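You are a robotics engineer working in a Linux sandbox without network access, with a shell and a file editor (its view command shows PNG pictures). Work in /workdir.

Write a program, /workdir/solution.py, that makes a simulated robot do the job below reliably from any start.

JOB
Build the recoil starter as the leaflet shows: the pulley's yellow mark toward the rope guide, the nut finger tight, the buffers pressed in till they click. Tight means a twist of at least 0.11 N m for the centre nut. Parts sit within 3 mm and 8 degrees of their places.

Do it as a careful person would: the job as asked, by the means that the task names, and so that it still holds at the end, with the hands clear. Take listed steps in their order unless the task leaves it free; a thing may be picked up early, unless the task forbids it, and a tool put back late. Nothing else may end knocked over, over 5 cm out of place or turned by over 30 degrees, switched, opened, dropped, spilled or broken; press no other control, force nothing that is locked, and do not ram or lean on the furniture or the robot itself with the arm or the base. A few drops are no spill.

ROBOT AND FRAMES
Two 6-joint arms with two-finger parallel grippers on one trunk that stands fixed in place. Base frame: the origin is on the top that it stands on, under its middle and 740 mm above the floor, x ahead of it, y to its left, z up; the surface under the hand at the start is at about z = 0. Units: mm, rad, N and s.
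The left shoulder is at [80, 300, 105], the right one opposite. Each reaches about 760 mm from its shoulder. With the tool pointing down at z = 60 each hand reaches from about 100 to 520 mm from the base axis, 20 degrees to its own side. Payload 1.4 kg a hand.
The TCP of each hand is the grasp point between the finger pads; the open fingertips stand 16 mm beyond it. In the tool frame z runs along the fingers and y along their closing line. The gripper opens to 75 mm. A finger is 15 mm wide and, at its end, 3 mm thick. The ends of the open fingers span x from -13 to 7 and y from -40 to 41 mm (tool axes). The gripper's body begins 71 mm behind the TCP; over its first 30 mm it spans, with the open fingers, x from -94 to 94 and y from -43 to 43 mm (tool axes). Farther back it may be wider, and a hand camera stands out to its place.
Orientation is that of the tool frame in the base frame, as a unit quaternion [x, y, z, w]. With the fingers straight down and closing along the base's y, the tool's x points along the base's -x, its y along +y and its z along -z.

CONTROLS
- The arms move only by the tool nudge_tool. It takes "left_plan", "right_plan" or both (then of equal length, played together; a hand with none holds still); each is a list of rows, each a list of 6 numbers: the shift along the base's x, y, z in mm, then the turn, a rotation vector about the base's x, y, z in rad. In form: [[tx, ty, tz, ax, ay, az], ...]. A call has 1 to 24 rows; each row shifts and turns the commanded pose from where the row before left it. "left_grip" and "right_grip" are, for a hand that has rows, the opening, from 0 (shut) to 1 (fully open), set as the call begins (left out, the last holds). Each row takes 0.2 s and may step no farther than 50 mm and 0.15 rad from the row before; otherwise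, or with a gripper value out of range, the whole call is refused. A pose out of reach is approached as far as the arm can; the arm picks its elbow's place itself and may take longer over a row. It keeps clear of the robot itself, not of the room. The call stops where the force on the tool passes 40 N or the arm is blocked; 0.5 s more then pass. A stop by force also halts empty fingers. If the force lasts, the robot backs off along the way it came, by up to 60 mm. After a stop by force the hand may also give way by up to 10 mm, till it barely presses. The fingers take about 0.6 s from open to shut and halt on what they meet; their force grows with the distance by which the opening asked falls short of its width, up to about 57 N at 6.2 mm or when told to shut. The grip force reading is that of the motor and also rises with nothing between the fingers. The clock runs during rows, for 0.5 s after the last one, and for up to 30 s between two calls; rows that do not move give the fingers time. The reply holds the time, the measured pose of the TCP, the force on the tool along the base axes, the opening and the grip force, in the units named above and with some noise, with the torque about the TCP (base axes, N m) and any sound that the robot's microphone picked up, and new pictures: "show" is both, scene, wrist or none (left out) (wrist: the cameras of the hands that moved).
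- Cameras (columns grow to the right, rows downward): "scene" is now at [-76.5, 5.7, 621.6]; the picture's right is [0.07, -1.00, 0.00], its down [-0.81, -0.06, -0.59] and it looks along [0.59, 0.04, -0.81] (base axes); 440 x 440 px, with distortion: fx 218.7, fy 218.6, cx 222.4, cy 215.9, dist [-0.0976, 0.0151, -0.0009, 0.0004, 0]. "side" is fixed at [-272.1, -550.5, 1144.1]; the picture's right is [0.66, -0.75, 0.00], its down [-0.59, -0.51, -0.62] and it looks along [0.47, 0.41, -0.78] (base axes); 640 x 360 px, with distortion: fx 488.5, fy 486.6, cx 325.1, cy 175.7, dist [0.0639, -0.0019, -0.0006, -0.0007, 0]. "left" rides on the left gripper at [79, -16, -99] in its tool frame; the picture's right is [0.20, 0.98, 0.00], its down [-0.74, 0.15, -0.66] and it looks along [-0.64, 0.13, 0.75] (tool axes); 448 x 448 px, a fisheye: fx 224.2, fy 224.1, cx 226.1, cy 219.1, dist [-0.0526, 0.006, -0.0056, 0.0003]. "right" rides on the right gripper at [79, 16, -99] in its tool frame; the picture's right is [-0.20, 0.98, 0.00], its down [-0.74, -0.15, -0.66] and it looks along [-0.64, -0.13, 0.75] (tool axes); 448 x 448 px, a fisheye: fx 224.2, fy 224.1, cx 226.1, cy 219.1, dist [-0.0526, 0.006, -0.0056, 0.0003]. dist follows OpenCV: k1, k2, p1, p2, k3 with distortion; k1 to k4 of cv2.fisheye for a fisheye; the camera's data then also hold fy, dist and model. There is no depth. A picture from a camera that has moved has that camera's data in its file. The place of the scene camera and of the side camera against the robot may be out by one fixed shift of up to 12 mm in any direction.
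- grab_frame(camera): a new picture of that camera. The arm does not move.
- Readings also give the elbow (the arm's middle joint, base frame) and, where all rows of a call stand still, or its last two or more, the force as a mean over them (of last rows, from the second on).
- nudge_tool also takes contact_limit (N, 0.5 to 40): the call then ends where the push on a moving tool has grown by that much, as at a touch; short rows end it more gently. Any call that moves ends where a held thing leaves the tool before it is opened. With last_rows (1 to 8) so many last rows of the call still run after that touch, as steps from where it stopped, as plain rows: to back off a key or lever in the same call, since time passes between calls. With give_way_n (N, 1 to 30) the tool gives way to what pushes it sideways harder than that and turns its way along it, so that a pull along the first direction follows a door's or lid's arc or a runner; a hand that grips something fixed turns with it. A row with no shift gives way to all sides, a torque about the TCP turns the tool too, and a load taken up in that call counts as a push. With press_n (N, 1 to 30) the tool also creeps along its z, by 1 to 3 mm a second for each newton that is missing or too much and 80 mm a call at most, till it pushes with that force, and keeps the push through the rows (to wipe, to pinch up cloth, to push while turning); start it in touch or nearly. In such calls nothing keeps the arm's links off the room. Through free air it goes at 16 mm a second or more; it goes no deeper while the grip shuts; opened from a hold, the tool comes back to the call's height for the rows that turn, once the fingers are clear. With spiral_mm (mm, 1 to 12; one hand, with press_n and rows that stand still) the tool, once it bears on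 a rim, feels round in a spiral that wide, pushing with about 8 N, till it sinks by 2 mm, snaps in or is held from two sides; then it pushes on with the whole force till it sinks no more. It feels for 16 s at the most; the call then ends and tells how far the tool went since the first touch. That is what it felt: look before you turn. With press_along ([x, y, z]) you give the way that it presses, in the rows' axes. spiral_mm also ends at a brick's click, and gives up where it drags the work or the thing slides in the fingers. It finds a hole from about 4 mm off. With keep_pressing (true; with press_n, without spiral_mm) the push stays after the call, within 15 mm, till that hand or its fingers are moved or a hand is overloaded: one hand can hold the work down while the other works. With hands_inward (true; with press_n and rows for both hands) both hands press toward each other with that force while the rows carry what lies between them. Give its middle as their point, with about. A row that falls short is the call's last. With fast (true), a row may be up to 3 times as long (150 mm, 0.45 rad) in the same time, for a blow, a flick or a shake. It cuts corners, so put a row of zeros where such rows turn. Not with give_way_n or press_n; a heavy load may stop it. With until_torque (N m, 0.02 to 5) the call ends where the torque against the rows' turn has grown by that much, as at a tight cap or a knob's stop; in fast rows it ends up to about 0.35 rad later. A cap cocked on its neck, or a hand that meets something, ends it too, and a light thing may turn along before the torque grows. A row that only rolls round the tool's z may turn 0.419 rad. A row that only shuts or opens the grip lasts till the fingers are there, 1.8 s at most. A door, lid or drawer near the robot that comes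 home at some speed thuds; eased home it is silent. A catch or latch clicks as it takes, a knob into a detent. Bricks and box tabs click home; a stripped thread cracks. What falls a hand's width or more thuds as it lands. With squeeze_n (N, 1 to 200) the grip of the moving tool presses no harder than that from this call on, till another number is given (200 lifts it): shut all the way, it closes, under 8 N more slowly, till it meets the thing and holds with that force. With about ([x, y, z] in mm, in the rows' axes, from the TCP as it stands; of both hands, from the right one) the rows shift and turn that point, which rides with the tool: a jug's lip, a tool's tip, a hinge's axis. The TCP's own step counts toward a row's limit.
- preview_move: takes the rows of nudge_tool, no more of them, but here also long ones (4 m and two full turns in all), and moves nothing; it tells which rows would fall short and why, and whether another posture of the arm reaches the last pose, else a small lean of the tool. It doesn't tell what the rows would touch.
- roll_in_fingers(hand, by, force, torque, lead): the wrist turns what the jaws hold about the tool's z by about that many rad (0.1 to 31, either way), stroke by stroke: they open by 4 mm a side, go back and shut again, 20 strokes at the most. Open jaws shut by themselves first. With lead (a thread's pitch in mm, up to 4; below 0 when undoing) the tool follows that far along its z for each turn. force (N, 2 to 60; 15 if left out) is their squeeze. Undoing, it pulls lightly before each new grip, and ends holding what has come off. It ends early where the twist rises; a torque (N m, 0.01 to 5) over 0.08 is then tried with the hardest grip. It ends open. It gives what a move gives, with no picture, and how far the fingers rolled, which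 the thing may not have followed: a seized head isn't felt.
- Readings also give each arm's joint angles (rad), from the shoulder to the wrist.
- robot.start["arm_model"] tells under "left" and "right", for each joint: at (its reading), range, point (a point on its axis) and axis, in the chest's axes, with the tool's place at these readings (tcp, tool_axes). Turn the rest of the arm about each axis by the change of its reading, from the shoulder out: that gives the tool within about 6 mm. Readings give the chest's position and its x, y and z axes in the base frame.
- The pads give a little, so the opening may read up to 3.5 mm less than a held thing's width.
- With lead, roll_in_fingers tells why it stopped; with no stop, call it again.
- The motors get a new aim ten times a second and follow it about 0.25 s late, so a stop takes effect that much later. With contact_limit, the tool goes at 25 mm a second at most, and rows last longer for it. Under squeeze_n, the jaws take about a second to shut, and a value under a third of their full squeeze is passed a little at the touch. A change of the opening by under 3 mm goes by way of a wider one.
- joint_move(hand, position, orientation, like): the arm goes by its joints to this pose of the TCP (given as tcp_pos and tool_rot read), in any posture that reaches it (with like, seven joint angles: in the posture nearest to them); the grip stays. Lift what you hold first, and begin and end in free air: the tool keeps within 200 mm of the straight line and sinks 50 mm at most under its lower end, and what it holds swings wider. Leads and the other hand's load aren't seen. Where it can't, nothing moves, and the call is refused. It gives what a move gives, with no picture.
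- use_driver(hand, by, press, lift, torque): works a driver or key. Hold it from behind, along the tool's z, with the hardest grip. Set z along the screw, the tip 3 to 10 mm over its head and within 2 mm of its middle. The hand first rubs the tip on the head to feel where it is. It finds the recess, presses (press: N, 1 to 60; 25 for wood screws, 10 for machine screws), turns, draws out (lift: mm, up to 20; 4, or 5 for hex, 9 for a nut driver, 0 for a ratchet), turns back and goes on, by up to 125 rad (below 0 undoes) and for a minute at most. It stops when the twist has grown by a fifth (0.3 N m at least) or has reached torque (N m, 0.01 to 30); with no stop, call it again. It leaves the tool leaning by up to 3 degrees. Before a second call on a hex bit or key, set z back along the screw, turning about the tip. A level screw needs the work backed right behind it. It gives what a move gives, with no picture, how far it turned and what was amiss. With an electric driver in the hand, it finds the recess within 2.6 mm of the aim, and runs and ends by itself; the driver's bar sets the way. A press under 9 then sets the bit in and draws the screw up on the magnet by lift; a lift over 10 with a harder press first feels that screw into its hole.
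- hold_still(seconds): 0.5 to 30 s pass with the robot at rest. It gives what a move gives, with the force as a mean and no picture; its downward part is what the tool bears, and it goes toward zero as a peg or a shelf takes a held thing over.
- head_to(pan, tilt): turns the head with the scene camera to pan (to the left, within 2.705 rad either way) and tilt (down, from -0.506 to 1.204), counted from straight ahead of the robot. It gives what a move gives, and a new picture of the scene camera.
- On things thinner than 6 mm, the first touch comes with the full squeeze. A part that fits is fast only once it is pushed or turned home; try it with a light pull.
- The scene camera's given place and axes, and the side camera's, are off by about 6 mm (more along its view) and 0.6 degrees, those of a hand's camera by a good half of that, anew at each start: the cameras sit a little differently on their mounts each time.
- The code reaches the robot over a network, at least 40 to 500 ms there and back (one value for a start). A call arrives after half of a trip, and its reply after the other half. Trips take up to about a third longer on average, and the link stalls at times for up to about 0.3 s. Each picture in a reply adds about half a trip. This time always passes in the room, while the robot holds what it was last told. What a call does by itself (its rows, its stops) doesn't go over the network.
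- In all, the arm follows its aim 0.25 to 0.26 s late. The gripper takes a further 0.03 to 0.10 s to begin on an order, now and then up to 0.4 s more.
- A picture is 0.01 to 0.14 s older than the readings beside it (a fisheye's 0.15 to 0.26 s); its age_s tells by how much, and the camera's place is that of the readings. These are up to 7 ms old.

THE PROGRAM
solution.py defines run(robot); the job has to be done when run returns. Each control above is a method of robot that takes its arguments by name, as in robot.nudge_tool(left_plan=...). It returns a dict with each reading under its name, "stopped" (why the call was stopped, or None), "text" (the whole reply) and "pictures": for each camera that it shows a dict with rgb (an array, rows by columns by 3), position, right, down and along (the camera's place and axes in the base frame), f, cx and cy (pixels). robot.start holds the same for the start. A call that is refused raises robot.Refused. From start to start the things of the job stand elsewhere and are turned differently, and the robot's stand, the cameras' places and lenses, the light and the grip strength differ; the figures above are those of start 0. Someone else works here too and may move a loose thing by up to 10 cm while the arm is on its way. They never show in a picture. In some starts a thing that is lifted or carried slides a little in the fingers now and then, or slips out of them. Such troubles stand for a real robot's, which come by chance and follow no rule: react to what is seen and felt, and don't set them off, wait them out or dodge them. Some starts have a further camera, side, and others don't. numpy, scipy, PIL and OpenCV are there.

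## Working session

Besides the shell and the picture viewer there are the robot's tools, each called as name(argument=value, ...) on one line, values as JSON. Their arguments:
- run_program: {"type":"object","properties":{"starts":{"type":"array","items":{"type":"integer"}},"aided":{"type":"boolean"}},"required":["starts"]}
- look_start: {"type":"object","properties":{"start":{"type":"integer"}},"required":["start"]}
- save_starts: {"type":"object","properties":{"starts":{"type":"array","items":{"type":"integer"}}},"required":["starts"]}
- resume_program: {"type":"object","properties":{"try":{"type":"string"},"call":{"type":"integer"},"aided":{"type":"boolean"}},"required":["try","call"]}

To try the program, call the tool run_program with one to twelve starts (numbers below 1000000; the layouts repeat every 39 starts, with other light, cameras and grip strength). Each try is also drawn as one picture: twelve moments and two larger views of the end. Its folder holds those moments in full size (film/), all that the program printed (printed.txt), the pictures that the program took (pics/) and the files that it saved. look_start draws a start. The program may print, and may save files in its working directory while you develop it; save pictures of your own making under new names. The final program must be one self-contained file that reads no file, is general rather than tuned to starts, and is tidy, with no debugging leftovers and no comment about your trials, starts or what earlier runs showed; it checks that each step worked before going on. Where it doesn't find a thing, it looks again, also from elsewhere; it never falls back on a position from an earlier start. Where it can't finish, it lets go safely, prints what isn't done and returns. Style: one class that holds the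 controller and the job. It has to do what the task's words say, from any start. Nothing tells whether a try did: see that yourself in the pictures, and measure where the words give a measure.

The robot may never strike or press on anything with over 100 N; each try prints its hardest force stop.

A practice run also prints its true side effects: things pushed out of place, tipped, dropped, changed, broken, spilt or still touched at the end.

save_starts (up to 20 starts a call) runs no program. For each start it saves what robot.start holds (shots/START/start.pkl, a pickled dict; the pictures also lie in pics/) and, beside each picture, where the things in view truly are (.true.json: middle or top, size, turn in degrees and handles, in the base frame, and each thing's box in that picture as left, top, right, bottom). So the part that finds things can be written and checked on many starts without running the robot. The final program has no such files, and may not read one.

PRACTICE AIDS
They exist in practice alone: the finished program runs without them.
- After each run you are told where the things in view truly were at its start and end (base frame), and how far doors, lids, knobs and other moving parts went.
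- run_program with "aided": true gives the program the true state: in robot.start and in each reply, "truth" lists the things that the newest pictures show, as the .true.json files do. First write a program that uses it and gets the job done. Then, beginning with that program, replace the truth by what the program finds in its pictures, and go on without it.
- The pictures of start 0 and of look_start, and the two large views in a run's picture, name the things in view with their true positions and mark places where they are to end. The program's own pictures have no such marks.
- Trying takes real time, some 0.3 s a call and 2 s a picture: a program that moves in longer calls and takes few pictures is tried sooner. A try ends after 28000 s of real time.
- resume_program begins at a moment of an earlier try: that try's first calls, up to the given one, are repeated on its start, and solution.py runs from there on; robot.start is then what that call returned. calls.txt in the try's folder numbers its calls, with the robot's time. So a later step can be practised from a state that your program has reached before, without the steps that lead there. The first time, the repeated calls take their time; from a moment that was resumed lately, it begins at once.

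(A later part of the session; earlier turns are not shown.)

View /workdir/runs/052_start339/film.png

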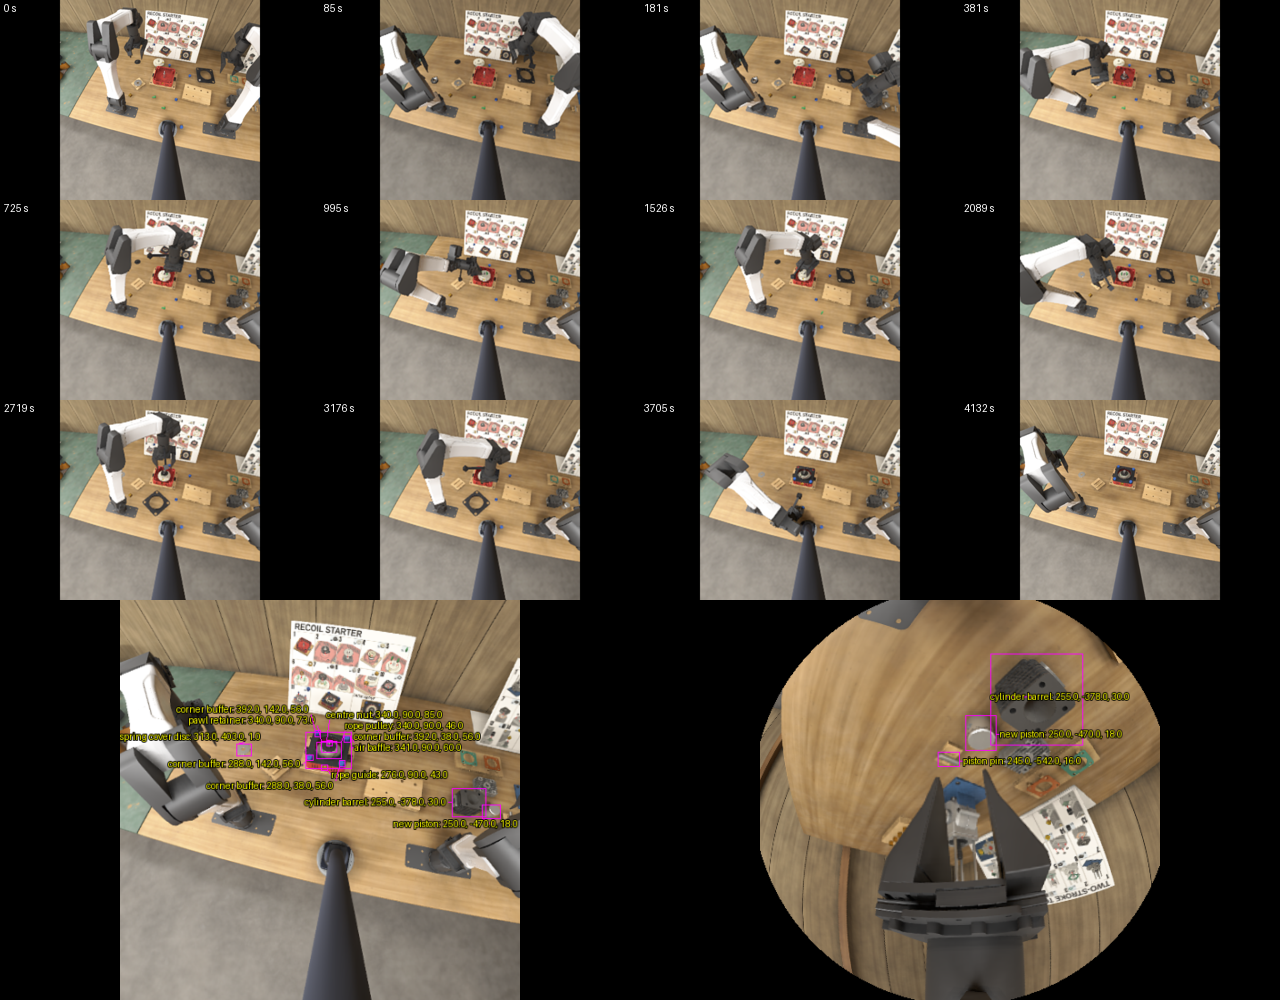

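View /workdir/runs/052_start343/film.png

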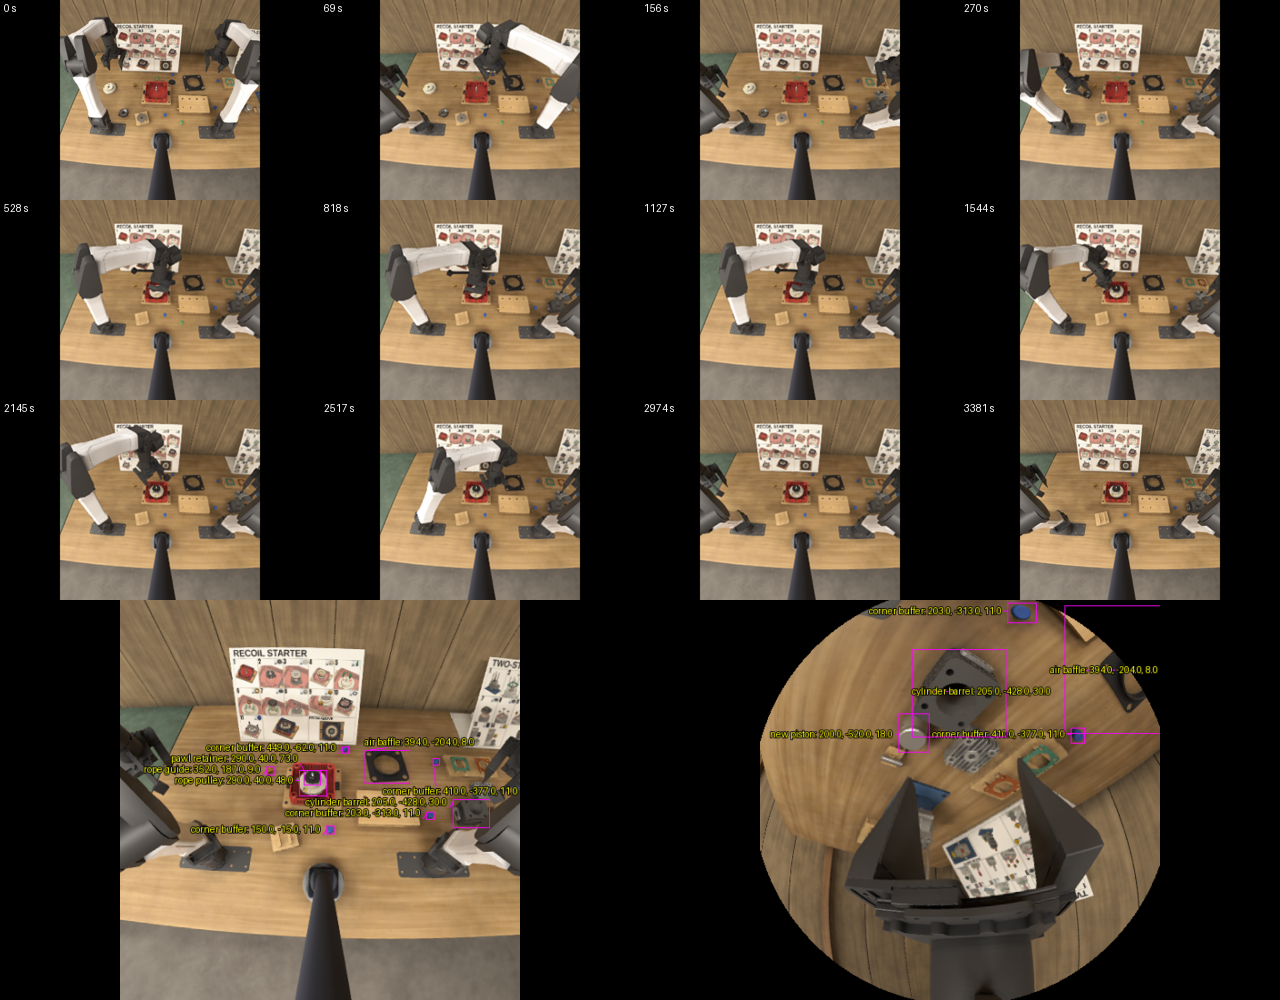

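```bash
cd /workdir; cat src/p_job.py; cat build; cat tools/dev.py
```

```text
    # ------------------------------------------------------------ the job

    def transfer(self, thing, seats, slack=0.0):
        """Takes a thing one stage toward one of the seats or, with none, to another spot."""
        way = self.plan(thing, seats, slack)
        tool = thing.pose @ way.grasp
        try:
            self.grip(thing, way)
            self.rise(way.hand, self.lift(thing))
            tool = way.target @ way.grasp
            if way.role == "seat":
                self.insert(way)
            else:
                self.set_down(way)
        except Trouble:
            self.failures.append((way.hand, tool, 2.5, 30 * DEG))
            raise

    def neighbours(self, thing):
        """The other loose parts, nearest first, each with the distance of its middle from the thing, seen from above."""
        room, found = room_of([(BULK[thing.kind], thing.pose)]), []
        for other in (t for kind in SEATS for t in self.loose(kind) if t is not thing and not self.in_housing(t.pose)):
            plumb = np.linspace(middle_of(other.kind, other.pose) * [1, 1, 0], top_of(other.kind, other.pose), 12)
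            found.append((distances(room, plumb).min() - 60 * (other.kind == "baffle"), other))
        return sorted(found, key=lambda pair: pair[0])

    def set_aside(self, other, thing):
        there, spot = (middle_of(t.kind, t.pose) for t in (other, thing))
        self.take_stock(self.views_of(there, 45 + 0.5 * BODY[other.kind].radius), other.kind, there)
        for found in [t for t in self.loose(other.kind) if t.fresh and np.linalg.norm(middle_of(t.kind, t.pose) - there) < 30][:1]:
            self.transfer(found, [])
        self.clue = spot

    def offer_hole(self, pawl):
        """Turns the pulley till the pawl can be brought to a free hole in it."""
        pulley = self.fitted("pulley")[0]
        self.plan(pawl, [])
        before = pulley.pose
        for pose in (before @ turn(angle * DEG * Z) for angle in (45, -45, 90, -90)):
            self.move_with_pawls(pulley, pose)
            try:
                self.plan(pawl, self.seats(pawl))
            except NoWay:
                continue
            finally:
                self.move_with_pawls(pulley, before)
            return self.twist(pulley, pose)
        raise NoWay("no hole of the pulley can be reached")

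    def take_out(self, kind, spot):
        """Moves the loose part that lies at a spot in the housing onto the bench, if that can be done."""
        self.clue, self.troubles = spot, 0
        for _ in range(7):
            try:
                thing = self.locate(kind)
                if not self.in_housing(thing.pose):
                    return
                self.advance(thing, [])
            except Lost:
                return
            except Trouble:
                self.troubles += 1
                self.recover()

    def dig_out(self, thing):
        """Takes the pulley out, with the pawls on it, to get at a part that has fallen down beside it, and fits it again."""
        pulley = self.fitted("pulley")[0]
        riders = [(pawl, inverse(pulley.pose) @ pawl.pose) for pawl in self.fitted("pawl")]
        steps = [(self.take_out, part.kind, middle_of(part.kind, part.pose)) for part in (pulley, thing)] + [(self.fit_all, "pulley")]
        self.plan(pulley, [])
        pulley.fitted, self.may_dig = False, False
        for step, *arguments in steps:
            step(*arguments)
            for pawl, place in riders * (pulley.pose is not None):
                pawl.pose = pulley.pose @ place

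    def advance(self, thing, seats):
        """Moves a part on toward one of the seats. Where the fingers have no room, moves the part or its neighbours aside."""
        neighbours = self.neighbours(thing)
        on_it = [other for distance, other in neighbours if distance < 5 and BODY[other.kind].radius < BODY[thing.kind].radius]
        sunk = thing.kind in ("pawl", "bush") and self.in_housing(thing.pose) and middle_of(thing.kind, thing.pose)[2] < NOTCH + 3
        remedies = [(self.dig_out, thing)] if sunk and self.may_dig and self.troubles > 2 and not self.fitted("bush") else []
        remedies += [(self.set_aside, other, thing) for other in on_it] + [(self.transfer, thing, seats)]
        remedies += [(self.offer_hole, thing)] * (thing.kind == "pawl" and bool(seats)) + [(self.push, thing, 8)]
        remedies += [(self.set_aside, other, thing) for distance, other in neighbours if distance < 70]
        remedies += [(self.transfer, thing, seats, 3.0), (self.push, thing, -10), (self.push, thing, -10, min(self.troubles, 5))]
        for remedy, *arguments in remedies:
            try:
                return remedy(*arguments)
            except NoWay:
                if self.held or thing.pose is None or remedy == self.dig_out and not self.may_dig:
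                    raise
        raise NoWay(f"there is no way to take the {thing.kind}")

    def misfit(self, thing):
        """The free seat nearest to a thing, in the thing's own symmetry, and the step from there to the thing."""
        seat = min((seat @ spin for seat in self.seats(thing) for spin in symmetries(thing.kind)),
                   key=lambda pose: extent(pose, thing.pose, 5))
        return seat, step_between(seat, thing.pose)

    def fit_next(self, kind):
        """Looks at a loose part of that kind. Counts it as fitted if it sits right, and otherwise does what it needs next."""
        DEBUG(CK(self))
        thing = self.locate(kind)
        if BODY[kind].shiny:
            self.suspects.append((kind, middle_of(kind, thing.pose)))
        seat, off = self.misfit(thing)
        DEBUG('   misfit', kind, off / UNITS)
        leaning = np.linalg.norm(off[3:5]) > (2.5 * DEG if kind == "cassette" else max(7 * DEG, 2.6 / BODY[kind].radius))
        if leaning or np.linalg.norm(off[:2]) > 2.6 or not -4 - THREAD * (kind == "nut") < off[2] < 2:
            self.advance(thing, self.seats(thing))
        elif kind == "nut":
            self.tighten(thing)
        elif kind == "buffer" and not self.clicked:
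            self.press(thing, seat)
        elif kind in ("pulley", "pawl") and abs(off[5]) > min(3.5 + 2 * len(self.fitted("bush")) + self.troubles / 2, 6.5) * DEG:
            self.twist(thing, seat)
        elif KIND[kind].order > 4 or abs(off[5]) <= 6.5 * DEG:
            thing.pose, thing.fitted, self.clicked = seat @ turn(off[5] * Z), True, False
        else:
            self.advance(thing, self.seats(thing))

    def true_pulley(self):
        """Turns the pulley back if work on it has turned its mark away from the notch."""
        pulley, seat = self.fitted("pulley")[0], self.housing @ SEATS["pulley"][0]
        limit = (4.5 if self.fitted("baffle") else 3) * DEG
        for _ in range(3):
            if abs(step_between(pulley.pose, seat)[5]) > limit:
                self.views_of(top_of("pulley", seat), 60)
            angle = np.clip(step_between(pulley.pose, seat)[5], -1.8, 1.8)
            if abs(angle) > limit:
                with contextlib.suppress(NoWay):
                    self.twist(pulley, pulley.pose @ turn(angle * Z))

    def fit_all(self, kind):
        self.troubles = 0
        for _ in range(12 + 10 * KIND[kind].count):
            try:
                if len(self.fitted(kind)) < KIND[kind].count:
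                    self.fit_next(kind)
                if len(self.fitted("pawl")) == 2 and self.fitted("pulley"):
                    self.true_pulley()
                if len(self.fitted(kind)) == KIND[kind].count:
                    return
            except Trouble as trouble:
                DEBUG('TROUBLE', trouble)
                self.troubles += 4 + KIND[kind].count if isinstance(trouble, Lost) else 1
                if self.troubles > 7 + 2 * KIND[kind].count or kind in ("pawl", "bush") and not self.fitted("pulley"):
                    raise trouble
                self.recover()
                if kind == "pawl":
                    self.views_of(top_of("pulley", self.base(kind)), 60)
        raise Trouble(f"the {kind} does not come to sit right")

    def recover(self):
        for _ in range(3):
            with contextlib.suppress(Trouble):
                return self.put_away()
        raise Trouble("the hand cannot be freed")

    def prepare(self):
        """Calibrates the arms on the housing and finds the parts. One arm may do if the other is too far off."""
        for hand in HANDS:
            self.park(hand, 0)
            self.park(hand)
        first = self.find_housing()
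        views = self.calibrate(first)
        if np.linalg.norm(self.housing[:3, 3] - arm_base(OTHER[first])) < 640:
            with contextlib.suppress(Trouble):
                views += self.calibrate(OTHER[first])
        for hand in self.hands[::-1]:
            views += self.survey(hand, views, 14 // len(self.hands), 170)
        views = [self.place_view(view) for view in views]
        DEBUG(SURVEY(self, views))
        self.find_leaflet(views)
        self.take_stock(views)
        self.find_clutter(views)

    def assemble(self):
        for kind in SEATS:
            self.fit_all(kind)
            if kind in ("pawl", "bush") and not self.fitted("retainer"):
                for pawl in self.fitted("pawl"):
                    pawl.fitted = False
                self.fit_all("pawl")

    def run(self):
        try:
            self.prepare()
            self.assemble()
        except (Trouble, self.robot.Refused) as trouble:
            missing = [kind for kind in SEATS if len(self.fitted(kind)) < KIND[kind].count]
            print(f"Not finished: {trouble}. Still to be fitted: {', '.join(missing)}.")
            if self.working:
                with contextlib.suppress(Trouble):
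                    self.recover()
        for doubt in self.doubts:
            print(f"In doubt: {doubt}.")
        if self.working:
            with contextlib.suppress(Trouble):
                self.park(self.working)


#!/bin/bash
# [CK="run:start:call ..."] ./build main.py : dev build with the given main;  ./build : final build
cd /workdir
if [ -n "$1" ]; then cat src/[a-y]_*.py tools/debug_head.py "$@" > solution.py
python3 - $CK >> solution.py <<'E'
import sys,glob,base64,zlib
d={}
for a in sys.argv[1:]:
    r,s,c=map(int,a.split(':')); f=glob.glob('runs/%03d_start%d/ck_%d_*'%(r,s,c))[0]; d[float(f.split('_')[-1][:-4])]=base64.b64encode(zlib.compress(open(f,'rb').read()))
print('SAVED =',d)
E
else cat src/[a-z]_*.py | grep -v '^ *DEBUG(' > solution.py; fi
./py -c "compile(open('solution.py').read(),'s','exec')" && wc -l solution.py
import sys,glob,pickle,os
sys.path.insert(0,'/workdir/tools')
_src=''.join(open(f).read() for f in sorted(glob.glob('/workdir/src/[a-y]_*.py'))); open('/tmp/allsrc.py','w').write(_src); exec(compile(_src,'/tmp/allsrc.py','exec'))
exec(open('/workdir/tools/debug_head.py').read())
import cam
from cam import save,lab
def overlay(view,body,pose,half=None,n=300,others=(),extra=()):
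    c=pixels(view,carry(pose,body.middle))
    if half is None: half=max(12,1.15*np.abs(pixels(view,carry(pose,body.corners))-c).max())
    s=n/(2*half); M=np.array([[s,0,n/2-s*c[0]],[0,s,n/2-s*c[1]]])
    im=cv2.warpAffine(view.rgb,M,(n,n),flags=cv2.INTER_CUBIC)
    im=np.ascontiguousarray((255*(im/255.)**0.75).astype(np.uint8))
    for b,p in [(body,pose)]+list(extra):
        e=b.edges[outline(view,b,p,others)]
        for u in pixels(view,carry(p,e[:,0])): cv2.circle(im,tuple(np.int32((u*s+M[:,2])*16)),10,(0,255,255),-1,cv2.LINE_AA,4)
    return im
def ringfit(body,poses,views,key=None,reach=2):
    G={}
    for v,pose in zip(views,poses):
        i=outline(v,body,pose); e=body.edges[i]
        if len(e)<4: continue
        uv,nm,g=drawn(v,e,pose); off,cl=edge_offsets(v,uv,nm,reach,body.colour); g=g@pose[:3,:3]
        for ee,gg,o,c,pt in zip(e,g,off,cl,body.painted[i]):
            out=unit((ee[2]+ee[3])*[1,1,0]) if not pt else ee[3]
            k=(key(ee[0]) if key else round(float(np.hypot(*ee[0,:2])),0),'side' if abs(ee[1,2])>0.3 else str(round(ee[0,2],1)),'paint' if pt else '')
            G.setdefault(k,[]).append((gg@out,gg[2],o,c))
    for k in sorted(G):
        a=np.array(G[k]); w=a[:,3].copy()
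        if len(a)<8: continue
        for it in range(8):
            H=a[:,:2].T@(a[:,:2]*w[:,None])+np.eye(2)*0.5; x=np.linalg.solve(H,a[:,:2].T@(a[:,2]*w)); r=a[:,2]-a[:,:2]@x; w=a[:,3]/(1+(r/0.6)**2)
        print('  ',k,len(a),'out,z',x,'clear %.2f med %.2f'%(a[:,3].mean(),np.median(abs(r))))
```

```bash
cd /workdir; sed -n 1,260p src/n_handling.py
```

```text
    def views_of(self, point, distance, rolls=ROLLS[0], hands=None):
        """Close pictures of a point from several sides, taken with the handiest arm that gets there."""
        views = []
        for hand in sorted(hands or self.hands, key=lambda hand: abs(apart(point, arm_base(hand)) - 250) - 40 * (hand == self.working)):
            for roll in sorted(() if views else rolls, key=lambda roll: abs(roll - posture_of(hand, self.tool(hand))[5])):
                for more, pitch in itertools.product((0, 30, 70), (0.1, 0.4, -0.3, -0.6)):
                    pose = self.viewpoint(hand, point, distance + more, pitch, 0, roll)
                    if clearances(self.room(hand), hand_balls(FULL_GAP), pose).min() > 14 and self.try_travel(hand, pose):
                        views.append(self.look(hand))
                        break
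        return [self.place_view(view) for view in views]

    def loose(self, kind):
        return [t for t in self.things if t.kind == kind and t.pose is not None and not t.fitted]

    def fitted(self, kind):
        return [t for t in self.things if t.kind == kind and t.fitted]

    def on_shaft(self, pose):
        return apart(pose[:, 3], self.housing[:, 3]) < 5

    def in_housing(self, pose):
        return abs(carry(inverse(self.housing), pose[:3, 3])[:2]).max() < 70

    def lift(self, thing):
        return max(HOVER, STUD_TOP + 12 - carry(thing.pose, BODY[thing.kind].corners)[:, 2].min()) if self.on_shaft(thing.pose) else HOVER

    def locate(self, kind):
        """A loose part of that kind, just now seen from close by; the one last handled, if it can be found."""
        near, self.clue, searches = self.clue, None, 0
        for attempt in range(12):
            known = sorted(self.loose(kind), key=lambda t: (not self.in_housing(t.pose), -t.score))
            if near is None and known:
                near = middle_of(kind, known[0].pose)
            if near is not None:
                thing, near = self.inspect(kind, near, 45 + 0.5 * BODY[kind].radius + 10 * (attempt % 3)), None
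                if thing:
                    DEBUG('located', kind, thing.score, middle_of(kind, thing.pose), 'tilt', tilt_of(thing.pose) / DEG, TRUE(self, kind))
                    return thing
            elif searches < 4:
                if searches == 2:
                    self.suspects.clear()
                self.search(kind, searches)
                searches += 1
        raise Lost(f"no {kind} is to be found")

    def inspect(self, kind, near, distance):
        """The part of that kind that close pictures show near a point. If there is none, looks round it from higher up."""
        near = np.r_[near[:2], min(near[2], ground(near, self.floors()) + 20)]
        views = self.views_of(near, distance, ROLLS[self.troubles % 3])
        self.take_stock(views, kind, near)
        there = [t for t in self.loose(kind) if apart(middle_of(kind, t.pose), near) < 45]
        for thing in sorted(there, key=lambda t: np.linalg.norm(middle_of(kind, t.pose) - near)):
            if thing.fresh and not (kind == "disc" and self.is_cassette_top(thing.pose, views)):
                return None if self.mistaken(thing, views) else thing
        for thing in there:
            thing.pose = None
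            self.suspects.append((kind, near))
        if len(self.loose(kind)) + len(self.fitted(kind)) < KIND[kind].count:
            self.take_stock(views + self.views_of(near, 140, ROLLS[1]), kind, near, 70)
        return None

    def is_cassette_top(self, pose, views):
        """Whether what looks like a disc that has fallen onto the shaft is only the darker top of the cassette."""
        if not self.on_shaft(pose) or "disc" in self.laid and self.on_shaft(shift(*self.laid["disc"])):
            return False
        face = np.array([carry(pose @ turn(angle * Z), np.outer((12, 16, 20, 23), X)) for angle in np.arange(0, 360, 18) * DEG])
        return min(np.median(colours_at(view, face)[0][..., 1]) for view in views) < 86

    def mistaken(self, thing, views):
        """Whether close pictures show that a thing is rather the other part of its colour. If so, the two change places."""
        spot = middle_of(thing.kind, thing.pose)
        spot[2] = ground(spot, self.floors())
        for twin in (t for t in self.things if {t.kind, thing.kind} in TWINS and not t.fitted and thing.score < 0.5):
            found = match(twin.kind, spot, 0.0, views, self.screens(), self.floors(), False)
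            if found.score > thing.score + 0.1:
                DEBUG('mistaken', thing.kind, thing.score, found.score)
                thing.pose, twin.pose, twin.score, self.laid[twin.kind] = twin.pose, found.pose, found.score, spot
                return True
        return False

    def follow_hints(self, kind):
        """Looks closely at the likeliest places where distant pictures have hinted at such a part."""
        explained = [middle_of(t.kind, t.pose) for t in self.things if t.pose is not None and t.score > 1.5 * GOOD_FIT]
        for _ in range(3):
            self.hints = [hint for hint in self.hints if hint.kind != kind or all(apart(hint.spot, spot) > 18 for spot in explained)]
            hints = [hint for hint in self.hints if hint.kind == kind]
            if hints and not self.loose(kind):
                explained.append(max(hints, key=lambda hint: hint.score).spot)
                DEBUG('hint', kind, explained[-1], len(hints))
                self.take_stock(self.views_of(explained[-1] + 5 * Z, 70), kind)
        self.hints = [hint for hint in self.hints if hint.kind != kind]

    def search(self, kind, attempt):
        """Looks into the housing and over the whole bench again for a part; at the second attempt, also under the baffle."""
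        if attempt % 2 == 0 and kind in self.handled:
            inside = carry(self.housing, NOTCH * Z)
            self.take_stock(self.views_of(inside, 110, ROLLS[2 - attempt // 2]), kind, inside, 70)
        self.follow_hints(kind)
        if attempt == 1 and kind != "baffle" and self.loose("baffle") and not self.loose(kind):
            self.clue = spot = middle_of("baffle", self.loose("baffle")[0].pose)
            with contextlib.suppress(NoWay):
                self.transfer(self.locate("baffle"), [])
            self.take_stock(self.views_of(spot, 90), kind)
        for hand in sorted(self.hands, key=lambda hand: hand != self.working):
            if not self.loose(kind):
                views = self.views_of(carry(self.housing, FLOOR * Z), 130, [attempt % 3 - 1], [hand])
                self.take_stock(views + self.survey(hand, views, 7, 120 + 50 * (attempt % 2)), kind)
                self.follow_hints(kind)

    # ------------------------------------------------------------ planning

    def free_spots(self, thing):
        """Clear spots on the bench: near the thing, between the arms, and handy for each arm."""
        points = carry(self.housing, grid((-340, -250), (340, 130), 15.0, 8.0).reshape(-1, 3))
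        clear = distances(self.room(None, [thing]), points)[1:].min(0) - BODY[thing.kind].radius
        left, right = (apart(points, arm_base(hand)) for hand in HANDS)
        between, spots = np.maximum(left, right), []
        cramped = np.where(clear > 8, 3 * np.maximum(75 - clear, 0), np.inf)
        for way in (np.linalg.norm(points - thing.pose[:3, 3], axis=1), between, between, abs(left - 280), abs(right - 280)):
            best = np.argmin(way + cramped)
            if np.isfinite(cramped[best]):
                spots.append(points[best] * [1, 1, 0])
                cramped[np.linalg.norm(points - points[best], axis=1) < 50] = np.inf
        return spots

    def base(self, kind):
        return next(t.pose for t in self.things if t.kind == "pulley") if kind == "pawl" else self.housing

    def seats(self, thing):
        """The poses in which such a part is fitted, as far as no other one is there."""
        seats = [self.base(thing.kind) @ seat for seat in SEATS[thing.kind]]
        others = [t for t in self.fitted(thing.kind) + self.loose(thing.kind) if t is not thing]
        return [seat for seat in seats if all(extent(seat, t.pose, 0) > 8 for t in others)]

    def ledges(self, thing):
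        """Where a pawl can lie to be taken by its ends: across a corner of the housing's plate, its tip in the air."""
        lying = PAWL_ON_BELLY @ shift(-3.5, -6, -3.3) if thing.pose[2, 0] < -0.5 else PAWL_ON_BACK @ shift(5, -4, -3.3)
        poses = [shift(*(PLATE - 5.5) * corner, PLATE_TOP) @ turn(angle * DEG * Z) @ lying
                 for corner in CORNERS for angle in range(5, 360, 10) if thing.kind == "pawl"]
        return [self.housing @ pose for pose in poses if (abs(carry(pose, (-7, 17.3, 4))[:2]) - PLATE).max() > 3]

    def distrust(self, hand, tools):
        """What tool poses cost for being like those that have failed."""
        return sum(weight * resemblance(tools, pose, width) for side, pose, weight, width in self.failures if side == hand)

    def plan(self, thing, seats, slack=0.0):
        """The first of the transfers that bring a thing to one of the seats or, with none, to another spot."""
        kind, room, turns = thing.kind, self.room(None, [thing]), symmetries(thing.kind)
        hands = self.hands
        holds = list(itertools.product(hands, GRASPS[kind]))
        in_part = np.array([turns @ grasp.pose for grasp in GRASPS[kind]])
        places, tools, costs, gaps, passed = [], ([], []), ([], []), {}, {}

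        def add(pose, role):
            places.append((pose, role))
            lift, margin = (self.lift(thing), 0.02) if len(places) == 1 else (max(HOVER, (KIND[kind].entry + 12) * (role == "seat")), 0.05)
            for k, poses in enumerate((pose @ in_part, leaving(kind, role, pose, pose @ in_part))):
                tools[k].append(np.vstack([poses] * len(hands)))
                cost = np.vstack([strain(hand, poses, lift, self.error[hand], margin) + self.distrust(hand, poses) for hand in hands])
                cost += [[grasp.cost * (1 if role != "seat" else 14 if kind == "baffle" else 4) if k else TRANSFER] for _, grasp in holds]
                cost += [[12 * (kind == "pawl" and grasp.width < 6 and not k and pose[2, 2] > -0.7)] for _, grasp in holds]
                steep = tools[k][-1][..., 2, 2] < (-0.45 if kind == "pawl" or role == "seat" else -0.7)
                costs[k].append(np.where(steep & (k == 1 or role != "seat"), cost, np.inf))

        def passes(k, place, hold, way):
            step, tool = (k, place, hold, way), tools[k][place][hold, way]
            if step not in passed:
                passed[step] = self.passable(holds[hold][0], gaps[step], tool)
            if not passed[step]:
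                costs[k][place] += resemblance(tools[k][place], tool, 25 * DEG)
                costs[k][place][hold, way] = np.inf
            return passed[step]

        def search(goals):
            least = [np.array([cost.min(1) for cost in side]) for side in costs]
            while len(passed) < 30:
                total, chain = cheapest_chain(*least, goals)
                steps = [(k, place, hold, costs[k][place][hold].argmin())
                         for source, hold, target in chain for k, place in enumerate((source, target))]
                unchecked = [step for step in steps if step not in gaps]
                if not unchecked and (total > 100 or all(passes(*step) for step in steps[:2])):
                    return total, steps
                for k, place, hold, way in unchecked:
                    cost, gaps[k, place, hold, way] = crowding(room, tools[k][place][hold, way], holds[hold][1].width,
                                                               k, slack * (place == 0))
                    costs[k][place][hold, way] += cost
                for k, place, _, _ in steps:
                    least[k][place] = costs[k][place].min(1)
            return np.inf, []

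        thing.pose = settled(kind, thing.pose, self.floors(kind))
        add(thing.pose, "bench")
        for role, poses in (("seat", seats), ("ledge", seats and self.ledges(thing))):
            for pose in poses:
                add(pose, role)
        goals = range(1, len(seats) + 1)
        total, steps = search(goals) if seats else (np.inf, [])
        if total > (len(steps) + 1) * TRANSFER * 0.8:
            for spot, rest in itertools.product(self.free_spots(thing), KIND[kind].stands):
                for yaw in headings(kind, rest, 30 * DEG):
                    add(resting(kind, rest, yaw, spot), "bench")
            aside = [k for k, (pose, _) in enumerate(places) if extent(pose, thing.pose, 0) > 40 + BODY[kind].radius]
            total, steps = search(goals or aside)
        DEBUG('plan', kind, round(total, 1), [(holds[h][0][0], int(p), places[p][1][0], int(h) % len(in_part), (posture_of(holds[h][0], tools[k][p][h, w])[3:] / DEG).round().astype(int).tolist(), gaps[k, p, h, w]) for k, p, h, w in steps])
        if total > 100:
            raise NoWay(f"there is no way to take the {kind}")
        (_, _, hold, way), (_, place, _, other_way) = steps[:2]
        hand, grasp = holds[hold]
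        spin = turns[other_way] @ inverse(turns[way])
        return SimpleNamespace(hand=hand, grasp=turns[way] @ grasp.pose, width=grasp.width,
                               gaps=[gaps[step] for step in steps[:2]],
                               target=tools[1][place][hold, other_way] @ inverse(turns[way] @ grasp.pose),
                               rest=places[place][0] @ spin, role=places[place][1], base=self.base(kind))

    def plan_push(self, thing, gain, slack):
        """The hand, its pose and the shift with which to push a thing to where it has so much more room."""
        room, middle, options = self.room(None, [thing]), middle_of(thing.kind, thing.pose), []
        for angle in (np.arange(0, 360, 22.5) + 9 * self.troubles) * DEG:
            ahead = carry(turn(angle * Z), X)
            spots, tools = middle + ahead * np.arange(0, 61, 10)[:, None], shoves(thing.kind, thing.pose, ahead)
            clear, headroom = (distances(room, spots + up * Z)[1:].min(0) for up in (0, 100))
            reach = np.array([apart(spots, arm_base(hand)) for hand in self.hands])
            ease = np.minimum(clear, 40) + 0.6 * np.minimum(headroom, 110) - np.maximum(abs(reach - 320) - 130, 0).min(0)
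            for hand, k in itertools.product(self.hands, (3, 6)):
                if ease[k] > ease[0] + gain and clear[:k + 1].min() > min(clear[0], BODY[thing.kind].radius) - 1.5 - slack:
                    slide = shift(*ahead * (10 * k + 5))
                    costs = (sum(strain(hand, poses, HOVER, self.error[hand]) for poses in (tools, slide @ tools))
                             + self.distrust(hand, tools) + 2 * tools[:, 2, 2] - ease[k] / 25)
                    options += [(cost, hand, tool, slide) for cost, tool in zip(costs, tools) if cost < 50]
        roomy = (option[1:] for option in sorted(options, key=lambda option: option[0])
                 if all(crowding(room, pose, PUSH_GAP - 5, False, slack)[0] < 3 for pose in (option[2], option[3] @ option[2])))
        for hand, tool, slide in itertools.islice(roomy, 120):
            if self.passable(hand, PUSH_GAP, tool, slide @ tool):
                return hand, tool, slide
        raise NoWay(f"there is no way to push the {thing.kind}")

    # ------------------------------------------------------------ handling

    def others(self, *without):
        """What can hide a part in a close picture."""
        return [(body, self.housing) for body in (HOUSING, SHAFT, RING)] + [
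            (BODY[t.kind], t.pose) for t in self.things if t.fitted and not any(t is other for other in without)]

    def grip(self, thing, way):
        """Takes hold of a thing. Gives the pose in which a last look has shown it."""
        hand, body = way.hand, BODY[thing.kind]
        self.travel(hand, shift(z=HOVER) @ thing.pose @ way.grasp, way.gaps[0])
        view = self.look(hand)
        from_above = unit(view.pose[:3, 3] - thing.pose[:3, 3])[2] > 0.4
        doubt = spread(2, 2, 0.3, 0.3, 0.3, 2) if from_above else spread(1, 1, 0.8, 0.3, 0.3, 1)
        seen = max((fit(body, shift(x, y) @ thing.pose, [view], doubt, (5, 4, 3, 2, 1.5), self.others(thing), thing.pose)
                    for x, y in [(0, 0), *2 * np.array(CORNERS)]), key=lambda f: f.score)
        DEBUG('hover', seen.score, seen.count, step_between(thing.pose, seen.pose) / UNITS)
        if seen.count < 12:
            seen.pose = thing.pose
        elif seen.score < min(0.45 * thing.score, GOOD_FIT):
            if thing.score < 1.2 * GOOD_FIT:
                thing.pose = None
            raise Trouble(f"the {thing.kind} is no longer in its place")
```

```bash
cd /workdir; sed -n 261,520p src/n_handling.py
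```

```text
        self.handled.add(thing.kind)
        self.descend(hand, seen.pose @ way.grasp, (15, 8), np.clip((way.gaps[0] - way.width) / 7, 0.7, 2))
        self.descend(hand, seen.pose @ way.grasp, (0,), 2.5)
        in_tool = inverse(self.tool(hand)) @ seen.pose
        self.set_gap(hand, 0, squeeze_n=SQUEEZE)
        DEBUG('gripped', self.gap(hand), self.reply[hand + '_grip_force'], step_between(inverse(way.grasp), in_tool) / UNITS)
        in_tool[1, 3] = inverse(way.grasp)[1, 3]
        if not max(way.width - 4.5, 1) < self.gap(hand) < way.width + 0.8 + (thing.kind == "pawl"):
            self.let_go(hand, way.gaps[0])
            raise Trouble(f"the fingers have missed the {thing.kind}")
        self.held = SimpleNamespace(part=thing, hand=hand, pose=in_tool, gap=self.gap(hand), width=way.width, askew=False)
        self.suspects.clear()
        return seen.pose

    def swing(self, hand, pose, grasp, angle, **options):
        """Takes the tool round the axis of a part that stands in that pose."""
        angles = np.linspace(0, angle, int(abs(angle) / 0.14) + 2)[1:]
        return self.send(hand, [self.to_read(hand, pose @ turn(a * Z) @ grasp) for a in angles], **options)

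    def twist(self, thing, seat):
        """Turns a part, without lifting it, till it stands as the seat does."""
        way = self.plan(thing, [seat])
        if way.role != "seat":
            raise NoWay(f"there is no way to turn the {thing.kind}")
        pose = self.grip(thing, way)
        angle = step_between(thing.pose, seat)[5]
        self.swing(way.hand, pose, way.grasp, angle)
        self.move_with_pawls(thing, thing.pose @ turn(angle * Z))
        self.let_go(way.hand, way.gaps[1])
        self.look(way.hand)

    def push(self, thing, gain, slack=0.0):
        hand, tool, slide = self.plan_push(thing, gain, slack)
        DEBUG('push', thing.kind, hand, slide[:3, 3], posture_of(hand, tool)[3:] / DEG)
        self.handled.add(thing.kind)
        self.failures.append((hand, tool, 1.0, 30 * DEG))
        self.travel(hand, shift(z=HOVER) @ tool, PUSH_GAP)
        self.descend(hand, tool, (14, 0), 2.5)
        self.send(hand, [self.to_read(hand, shift(*share * slide[:3, 3]) @ tool) for share in (0.35, 0.7, 1, 0.9)], stride=5)
        thing.pose = slide @ thing.pose
        self.clue = middle_of(thing.kind, thing.pose)
        self.rise(hand, HOVER)

    def rise(self, hand, height):
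        self.move(hand, within_reach(hand, posture_of(hand, shift(z=height) @ self.tool(hand)), 0.01, self.error[hand]), stride=10)

    def let_go(self, hand, gap):
        if self.held and self.held.gap:
            self.laid[self.held.part.kind] = middle_of(self.held.part.kind, self.tool(hand) @ self.held.pose)
        self.held = None
        self.set_gap(hand, gap)
        self.rise(hand, HOVER)

    def check_hold(self):
        """Looks how the part lies in the fingers."""
        held = self.held
        view = self.look(held.hand)
        in_tool = SimpleNamespace(**vars(view))
        back = inverse(view.tool)
        in_tool.pose, in_tool.blockers = back @ view.pose, [(body, back @ pose) for body, pose in view.blockers]
        seen = fit_in_hand(held.part.kind, held.pose, in_tool, [(body, back @ pose) for body, pose in self.others(held.part)])
        DEBUG('in hand', seen.score, seen.count, step_between(held.pose, seen.pose) / UNITS, 'gap', self.gap(held.hand))
        held.pose = seen.pose
        held.askew = seen.count > 25 and seen.score < {"nut": -1, "pawl": 0.06, "buffer": 0.06}.get(held.part.kind, 0.2)
        return view

    def set_down(self, way):
        """Lays the held part on the bench or, with more care, on a ledge."""
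        hand, thing = way.hand, self.held.part
        goal = way.target @ inverse(self.held.pose)
        self.travel(hand, shift(z=HOVER) @ goal)
        if way.role == "ledge":
            goal = self.check_hold().drift @ way.target @ inverse(self.held.pose)
            self.descend(hand, goal, (12, 4), 0.8)
        else:
            self.descend(hand, goal, (20 if self.held.askew else 6,), 4)
        self.move(hand, shift(z=self.lower(hand, goal, 0)) @ goal)
        self.let_go(hand, way.gaps[1])
        thing.pose, self.clue = way.rest, middle_of(thing.kind, way.rest)

    def still_holding(self):
        """Whether a part that has slid is still in the fingers. They may have shut on nothing, or on the shaft."""
        hand = self.held.hand
        self.send(hand, [], rest=6)
        self.held.askew, self.held.width = True, self.gap(hand) + 2
        fingers = carry(self.tool(hand), np.outer(np.arange(-20, TIP + 1, 4), Z))
        at_shaft = (apart(fingers, self.housing[:3, 3]) < 10) & (fingers[:, 2] < STUD_TOP + 3)
        return self.gap(hand) > 1 and not at_shaft.any()

    def lay_bys(self):
        """Tool poses for laying the held part down, each with its opening: first as it lay before, then as it hangs."""
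        held, thing = self.held, self.held.part
        room, yaws = self.room(None, [thing]), np.arange(0, 360, 30) * DEG
        spots = sorted(self.free_spots(thing), key=lambda spot: abs(apart(spot, arm_base(held.hand)) - 280))
        poses = [thing.pose] * (not self.in_housing(thing.pose) and not held.askew)
        poses += [resting(thing.kind, thing.pose - shift(*thing.pose[:3, 3]) + np.eye(4), yaw, spot) for spot in spots for yaw in yaws]
        height = max(carry(held.pose, BODY[thing.kind].corners)[:, 2].max(), TIP + 1)
        upright = [shift(*spot + height * Z) @ turn(yaw * Z) @ DOWN for yaw in yaws for spot in spots]
        for tools in ([pose @ inverse(held.pose) for pose in poses], upright):
            options = ((tool, *crowding(room, shift(z=2) @ tool, held.width, True)) for tool in tools
                       if np.isfinite(strain(held.hand, tool, HOVER, self.error[held.hand], 0.01)))
            yield from itertools.islice(((tool, gap) for tool, cost, gap in options if np.isfinite(cost)), 5)

    def put_away(self):
        """After a step that has failed: lays a held part down where it came from or on a free spot, and lifts the hand."""
        hand = self.working
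        if self.held and not self.held.gap and not self.still_holding():
            self.held.part.pose, self.held = None, None
        if not self.held:
            clamped = self.gap(hand) > 1 and self.reply[hand + "_grip_force"] > 5
            return self.let_go(hand, max(self.gap(hand) + 10 * clamped, PUSH_GAP))
        if self.in_housing(self.tool(hand)):
            self.rise(hand, max(TRAVEL_HEIGHT - self.tool(hand)[2, 3], 0))
        for tool, gap in self.lay_bys():
            pose = tool @ self.held.pose
            with contextlib.suppress(NoWay):
                self.set_down(SimpleNamespace(hand=hand, role="bench", target=pose, rest=pose, gaps=(gap, gap)))
            if not self.held:
                return None
        raise NoWay(f"there is no place to lay down the {self.held.part.kind}")

    def insert(self, way):
        """Lowers the held part into its seat, trying beside it where it is held up, and lets go of it there."""
        hand, thing = way.hand, self.held.part
        kind, height = thing.kind, KIND[thing.kind].entry
        self.travel(hand, shift(z=height + 16) @ way.target @ inverse(self.held.pose))
        tried, self.clicked = 0, False
        for _ in FEELERS:
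            if tried % 2 == 0:
                target = self.check_hold().drift @ self.base(kind) @ inverse(way.base) @ way.target
            if self.held.askew and self.troubles < 3:
                raise Trouble(f"the {kind} sits askew in the fingers")
            goal = shift(*FEELERS[tried]) @ target @ inverse(self.held.pose)
            self.descend(hand, goal, (height + 7, height + 2.5), 0.6)
            reached = self.lower(hand, goal, {"pawl": 0, "bush": -1}.get(kind, -3))
            DEBUG('insert', kind, *FEELERS[tried], reached)
            if kind == "cassette" and 0.5 < reached < 6:
                reached = self.wiggle(hand, goal)
            if kind in ("guide", "buffer") and reached > 5 and self.troubles % 3 == 2 and tried % 3 == 0:
                reached = self.feel_round(hand, goal)
            if kind == "buffer" and reached < 5:
                reached = self.bear_down(hand, goal, (13, 19))
            home = reached < 2.5 or self.clicked
            if kind == "pawl":
                home = reached < (3 if self.troubles < 4 else 4.5) and np.linalg.norm(self.lag(hand, goal)[:2]) < 5.5
            self.move(hand, shift(z=reached + (1 if home else 12)) @ goal, stride=6)
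            if home:
                thing.pose = self.base(kind) @ inverse(way.base) @ way.rest
                self.clue = middle_of(kind, thing.pose)
                self.let_go(hand, way.gaps[1])
                return
            tried, height = (tried + 1) * (reached > height - 5), reached
        raise Trouble(f"the {kind} does not go into its place")

    def feel_round(self, hand, goal):
        """Lets the robot seek the opening in a spiral from where the part is held up. Gives its height over the goal."""
        self.move(hand, shift(z=-self.lag(hand, goal)[2]) @ goal)
        self.send(hand, [], rest=3, press_n=4, spiral_mm=4, press_along=[0, 0, -1])
        self.command[hand] = self.reading(hand)
        DEBUG('spiral', -self.lag(hand, goal) / UNITS)
        return -self.lag(hand, goal)[2]

    def wiggle(self, hand, goal):
        """Turns the held part to and fro under a light push, so that its tab finds the gap. Gives its height over the goal."""
        part, grasp = shift(z=-4) @ goal @ self.held.pose, inverse(self.held.pose)
        self.send(hand, [self.to_read(hand, part @ turn(angle * DEG * Z) @ grasp) for angle in (3, 6, 8, 4, 0, -3, -6, -8, -4, 0)])
        DEBUG('wiggled', -self.lag(hand, goal) / UNITS)
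        return -self.lag(hand, goal)[2]

    def bear_down(self, hand, goal, pushes):
        """Aims the tool ever farther below where it is held up, till there is a click. Gives its height over the goal."""
        height = -self.lag(hand, goal)[2]
        for push in pushes:
            if not self.clicked:
                self.move(hand, shift(z=height - push) @ goal, stride=4)
        DEBUG('pressed', -self.lag(hand, goal)[2], int(self.clicked), self.reply[hand + '_wrist_force'])
        return -self.lag(hand, goal)[2]

    def press(self, buffer, seat):
        """Presses a buffer that stands in its socket home with the fingertips."""
        way = self.plan(buffer, [seat])
        on_top = shift(z=6.5) @ buffer.pose @ way.grasp
        self.travel(way.hand, shift(z=HOVER) @ on_top, PUSH_GAP)
        on_top = self.look(way.hand).drift @ on_top
        for goal in (shift(*beside) @ on_top for beside in FEELERS[::4] if not self.clicked):
            self.descend(way.hand, goal, (12, 6), 1.2)
            self.lower(way.hand, goal, -5)
            self.move(way.hand, shift(z=self.bear_down(way.hand, goal, (13, 18, 24, 31, 39)) + 15) @ goal, stride=10)
        if not self.clicked:
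            self.doubts.append("a buffer was pressed in, but no click was heard")
        self.clicked = True

    def wrench_way(self, nut):
        """The grasp with which the nut can be turned farthest, and the headings of the nut between which that is."""
        room, yaws, options = self.room(None, [nut]), np.arange(0, 720, 5) * DEG, []
        for hand, grasp in itertools.product(self.hands, GRASPS["nut"][:len(SLANTS)]):
            tools = np.array([self.housing @ SEATS["nut"][0] @ turn(yaw * Z) @ grasp.pose for yaw in yaws])
            easy = strain(hand, tools, HOVER, self.error[hand], 0.1) < 0.9
            easy &= self.joints(hand, tools)[:, 3] < PITCH_LIMIT
            easy[easy] = [clearances(room, hand_balls(26), tool).min() > 1 for tool in tools[easy]]
            for (run,) in patches(easy)[:1]:
                options.append((grasp.cost * 5 - min((np.ptp(yaws[run]) - INCH) // FLAT, 3) - 0.3 * (hand == self.working),
                                SimpleNamespace(hand=hand, grasp=grasp.pose, width=grasp.width, gaps=(26, 26), span=yaws[run[[0, -1]]])))
        DEBUG('wrench', sorted((round(float(c), 2), w.hand, int(np.ptp(w.span) / DEG)) for c, w in options)[:2])
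        if not options:
            raise NoWay("there is no way to turn the nut")
        return min(options, key=lambda option: option[0])[1]

    def twisting(self, hand):
        """The mean torque against a clockwise turn."""
        readings = []
        for _ in range(3):
            self.send(hand, [])
            readings.append(self.reply[hand + "_torque"][2])
        return np.mean(readings)

    def tighten(self, nut):
        """Runs the nut down its thread, stroke by stroke, and inches on from where it binds till it is tight."""
        way = self.wrench_way(nut)
        hand, (end, start) = way.hand, way.span
        flats = heading(nut.pose[:, 0]) - heading(self.housing[:, 0])
        yaw, height = start - (start - flats) % FLAT, min(middle_of("nut", nut.pose)[2] - 6 - NUT_SEAT, THREAD)
        nut.pose = self.housing @ shift(z=NUT_SEAT + max(height, 0)) @ turn(yaw * Z)
        axis = shift(*(self.grip(nut, way) - nut.pose)[:2, 3]) @ self.housing
        self.held, frictions, binding = None, [], False

        def standing(press=0.0):
            return axis @ shift(z=NUT_SEAT + max(height, 0) - press) @ turn(yaw * Z)

        while height > -0.5 * THREAD:
            if yaw - end < INCH:
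                self.move(hand, standing() @ way.grasp, gap=way.gaps[0], rest=2)
                back = (start - yaw) // FLAT * FLAT
                self.swing(hand, standing(), way.grasp, back)
                yaw += back
                self.trim(hand, self.lag(hand, standing() @ way.grasp))
                self.move(hand, standing() @ way.grasp, gap=0, rest=5)
            if self.gap(hand) < 10:
                raise Trouble("the fingers have lost the nut")
            turned, guard = (-INCH, {}) if binding else (end - yaw, {"until_torque": TIGHT})
            stopped = self.swing(hand, standing(3), way.grasp, turned, squeeze_n=200, **guard)
            if stopped:
                now = heading((inverse(axis) @ self.tool(hand) @ inverse(way.grasp))[:, 0])
                turned = wrapped(now - yaw - turned / 2) + turned / 2
            yaw, height = yaw + turned, height + LEAD * min(turned, -0.3) / (2 * np.pi)
            torque = self.twisting(hand) if binding else self.reply[hand + "_torque"][2]
            twist = torque - np.median(frictions or [0.04])
            DEBUG('stroke', stopped, turned / DEG, height, 'gap', self.gap(hand), twist, self.reply[hand + '_wrist_force'], self.lag(hand, standing() @ way.grasp) / UNITS)
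            if binding and twist > TIGHT - 0.02:
                self.move(hand, self.tool(hand))
                self.let_go(hand, way.gaps[1])
                nut.pose, nut.fitted = standing(), height < 1.5
                return
            if not (binding or stopped):
                frictions.append(torque)
            binding = bool(stopped) or twist > 0.3 * TIGHT
        raise Trouble("the nut does not get tight")
```

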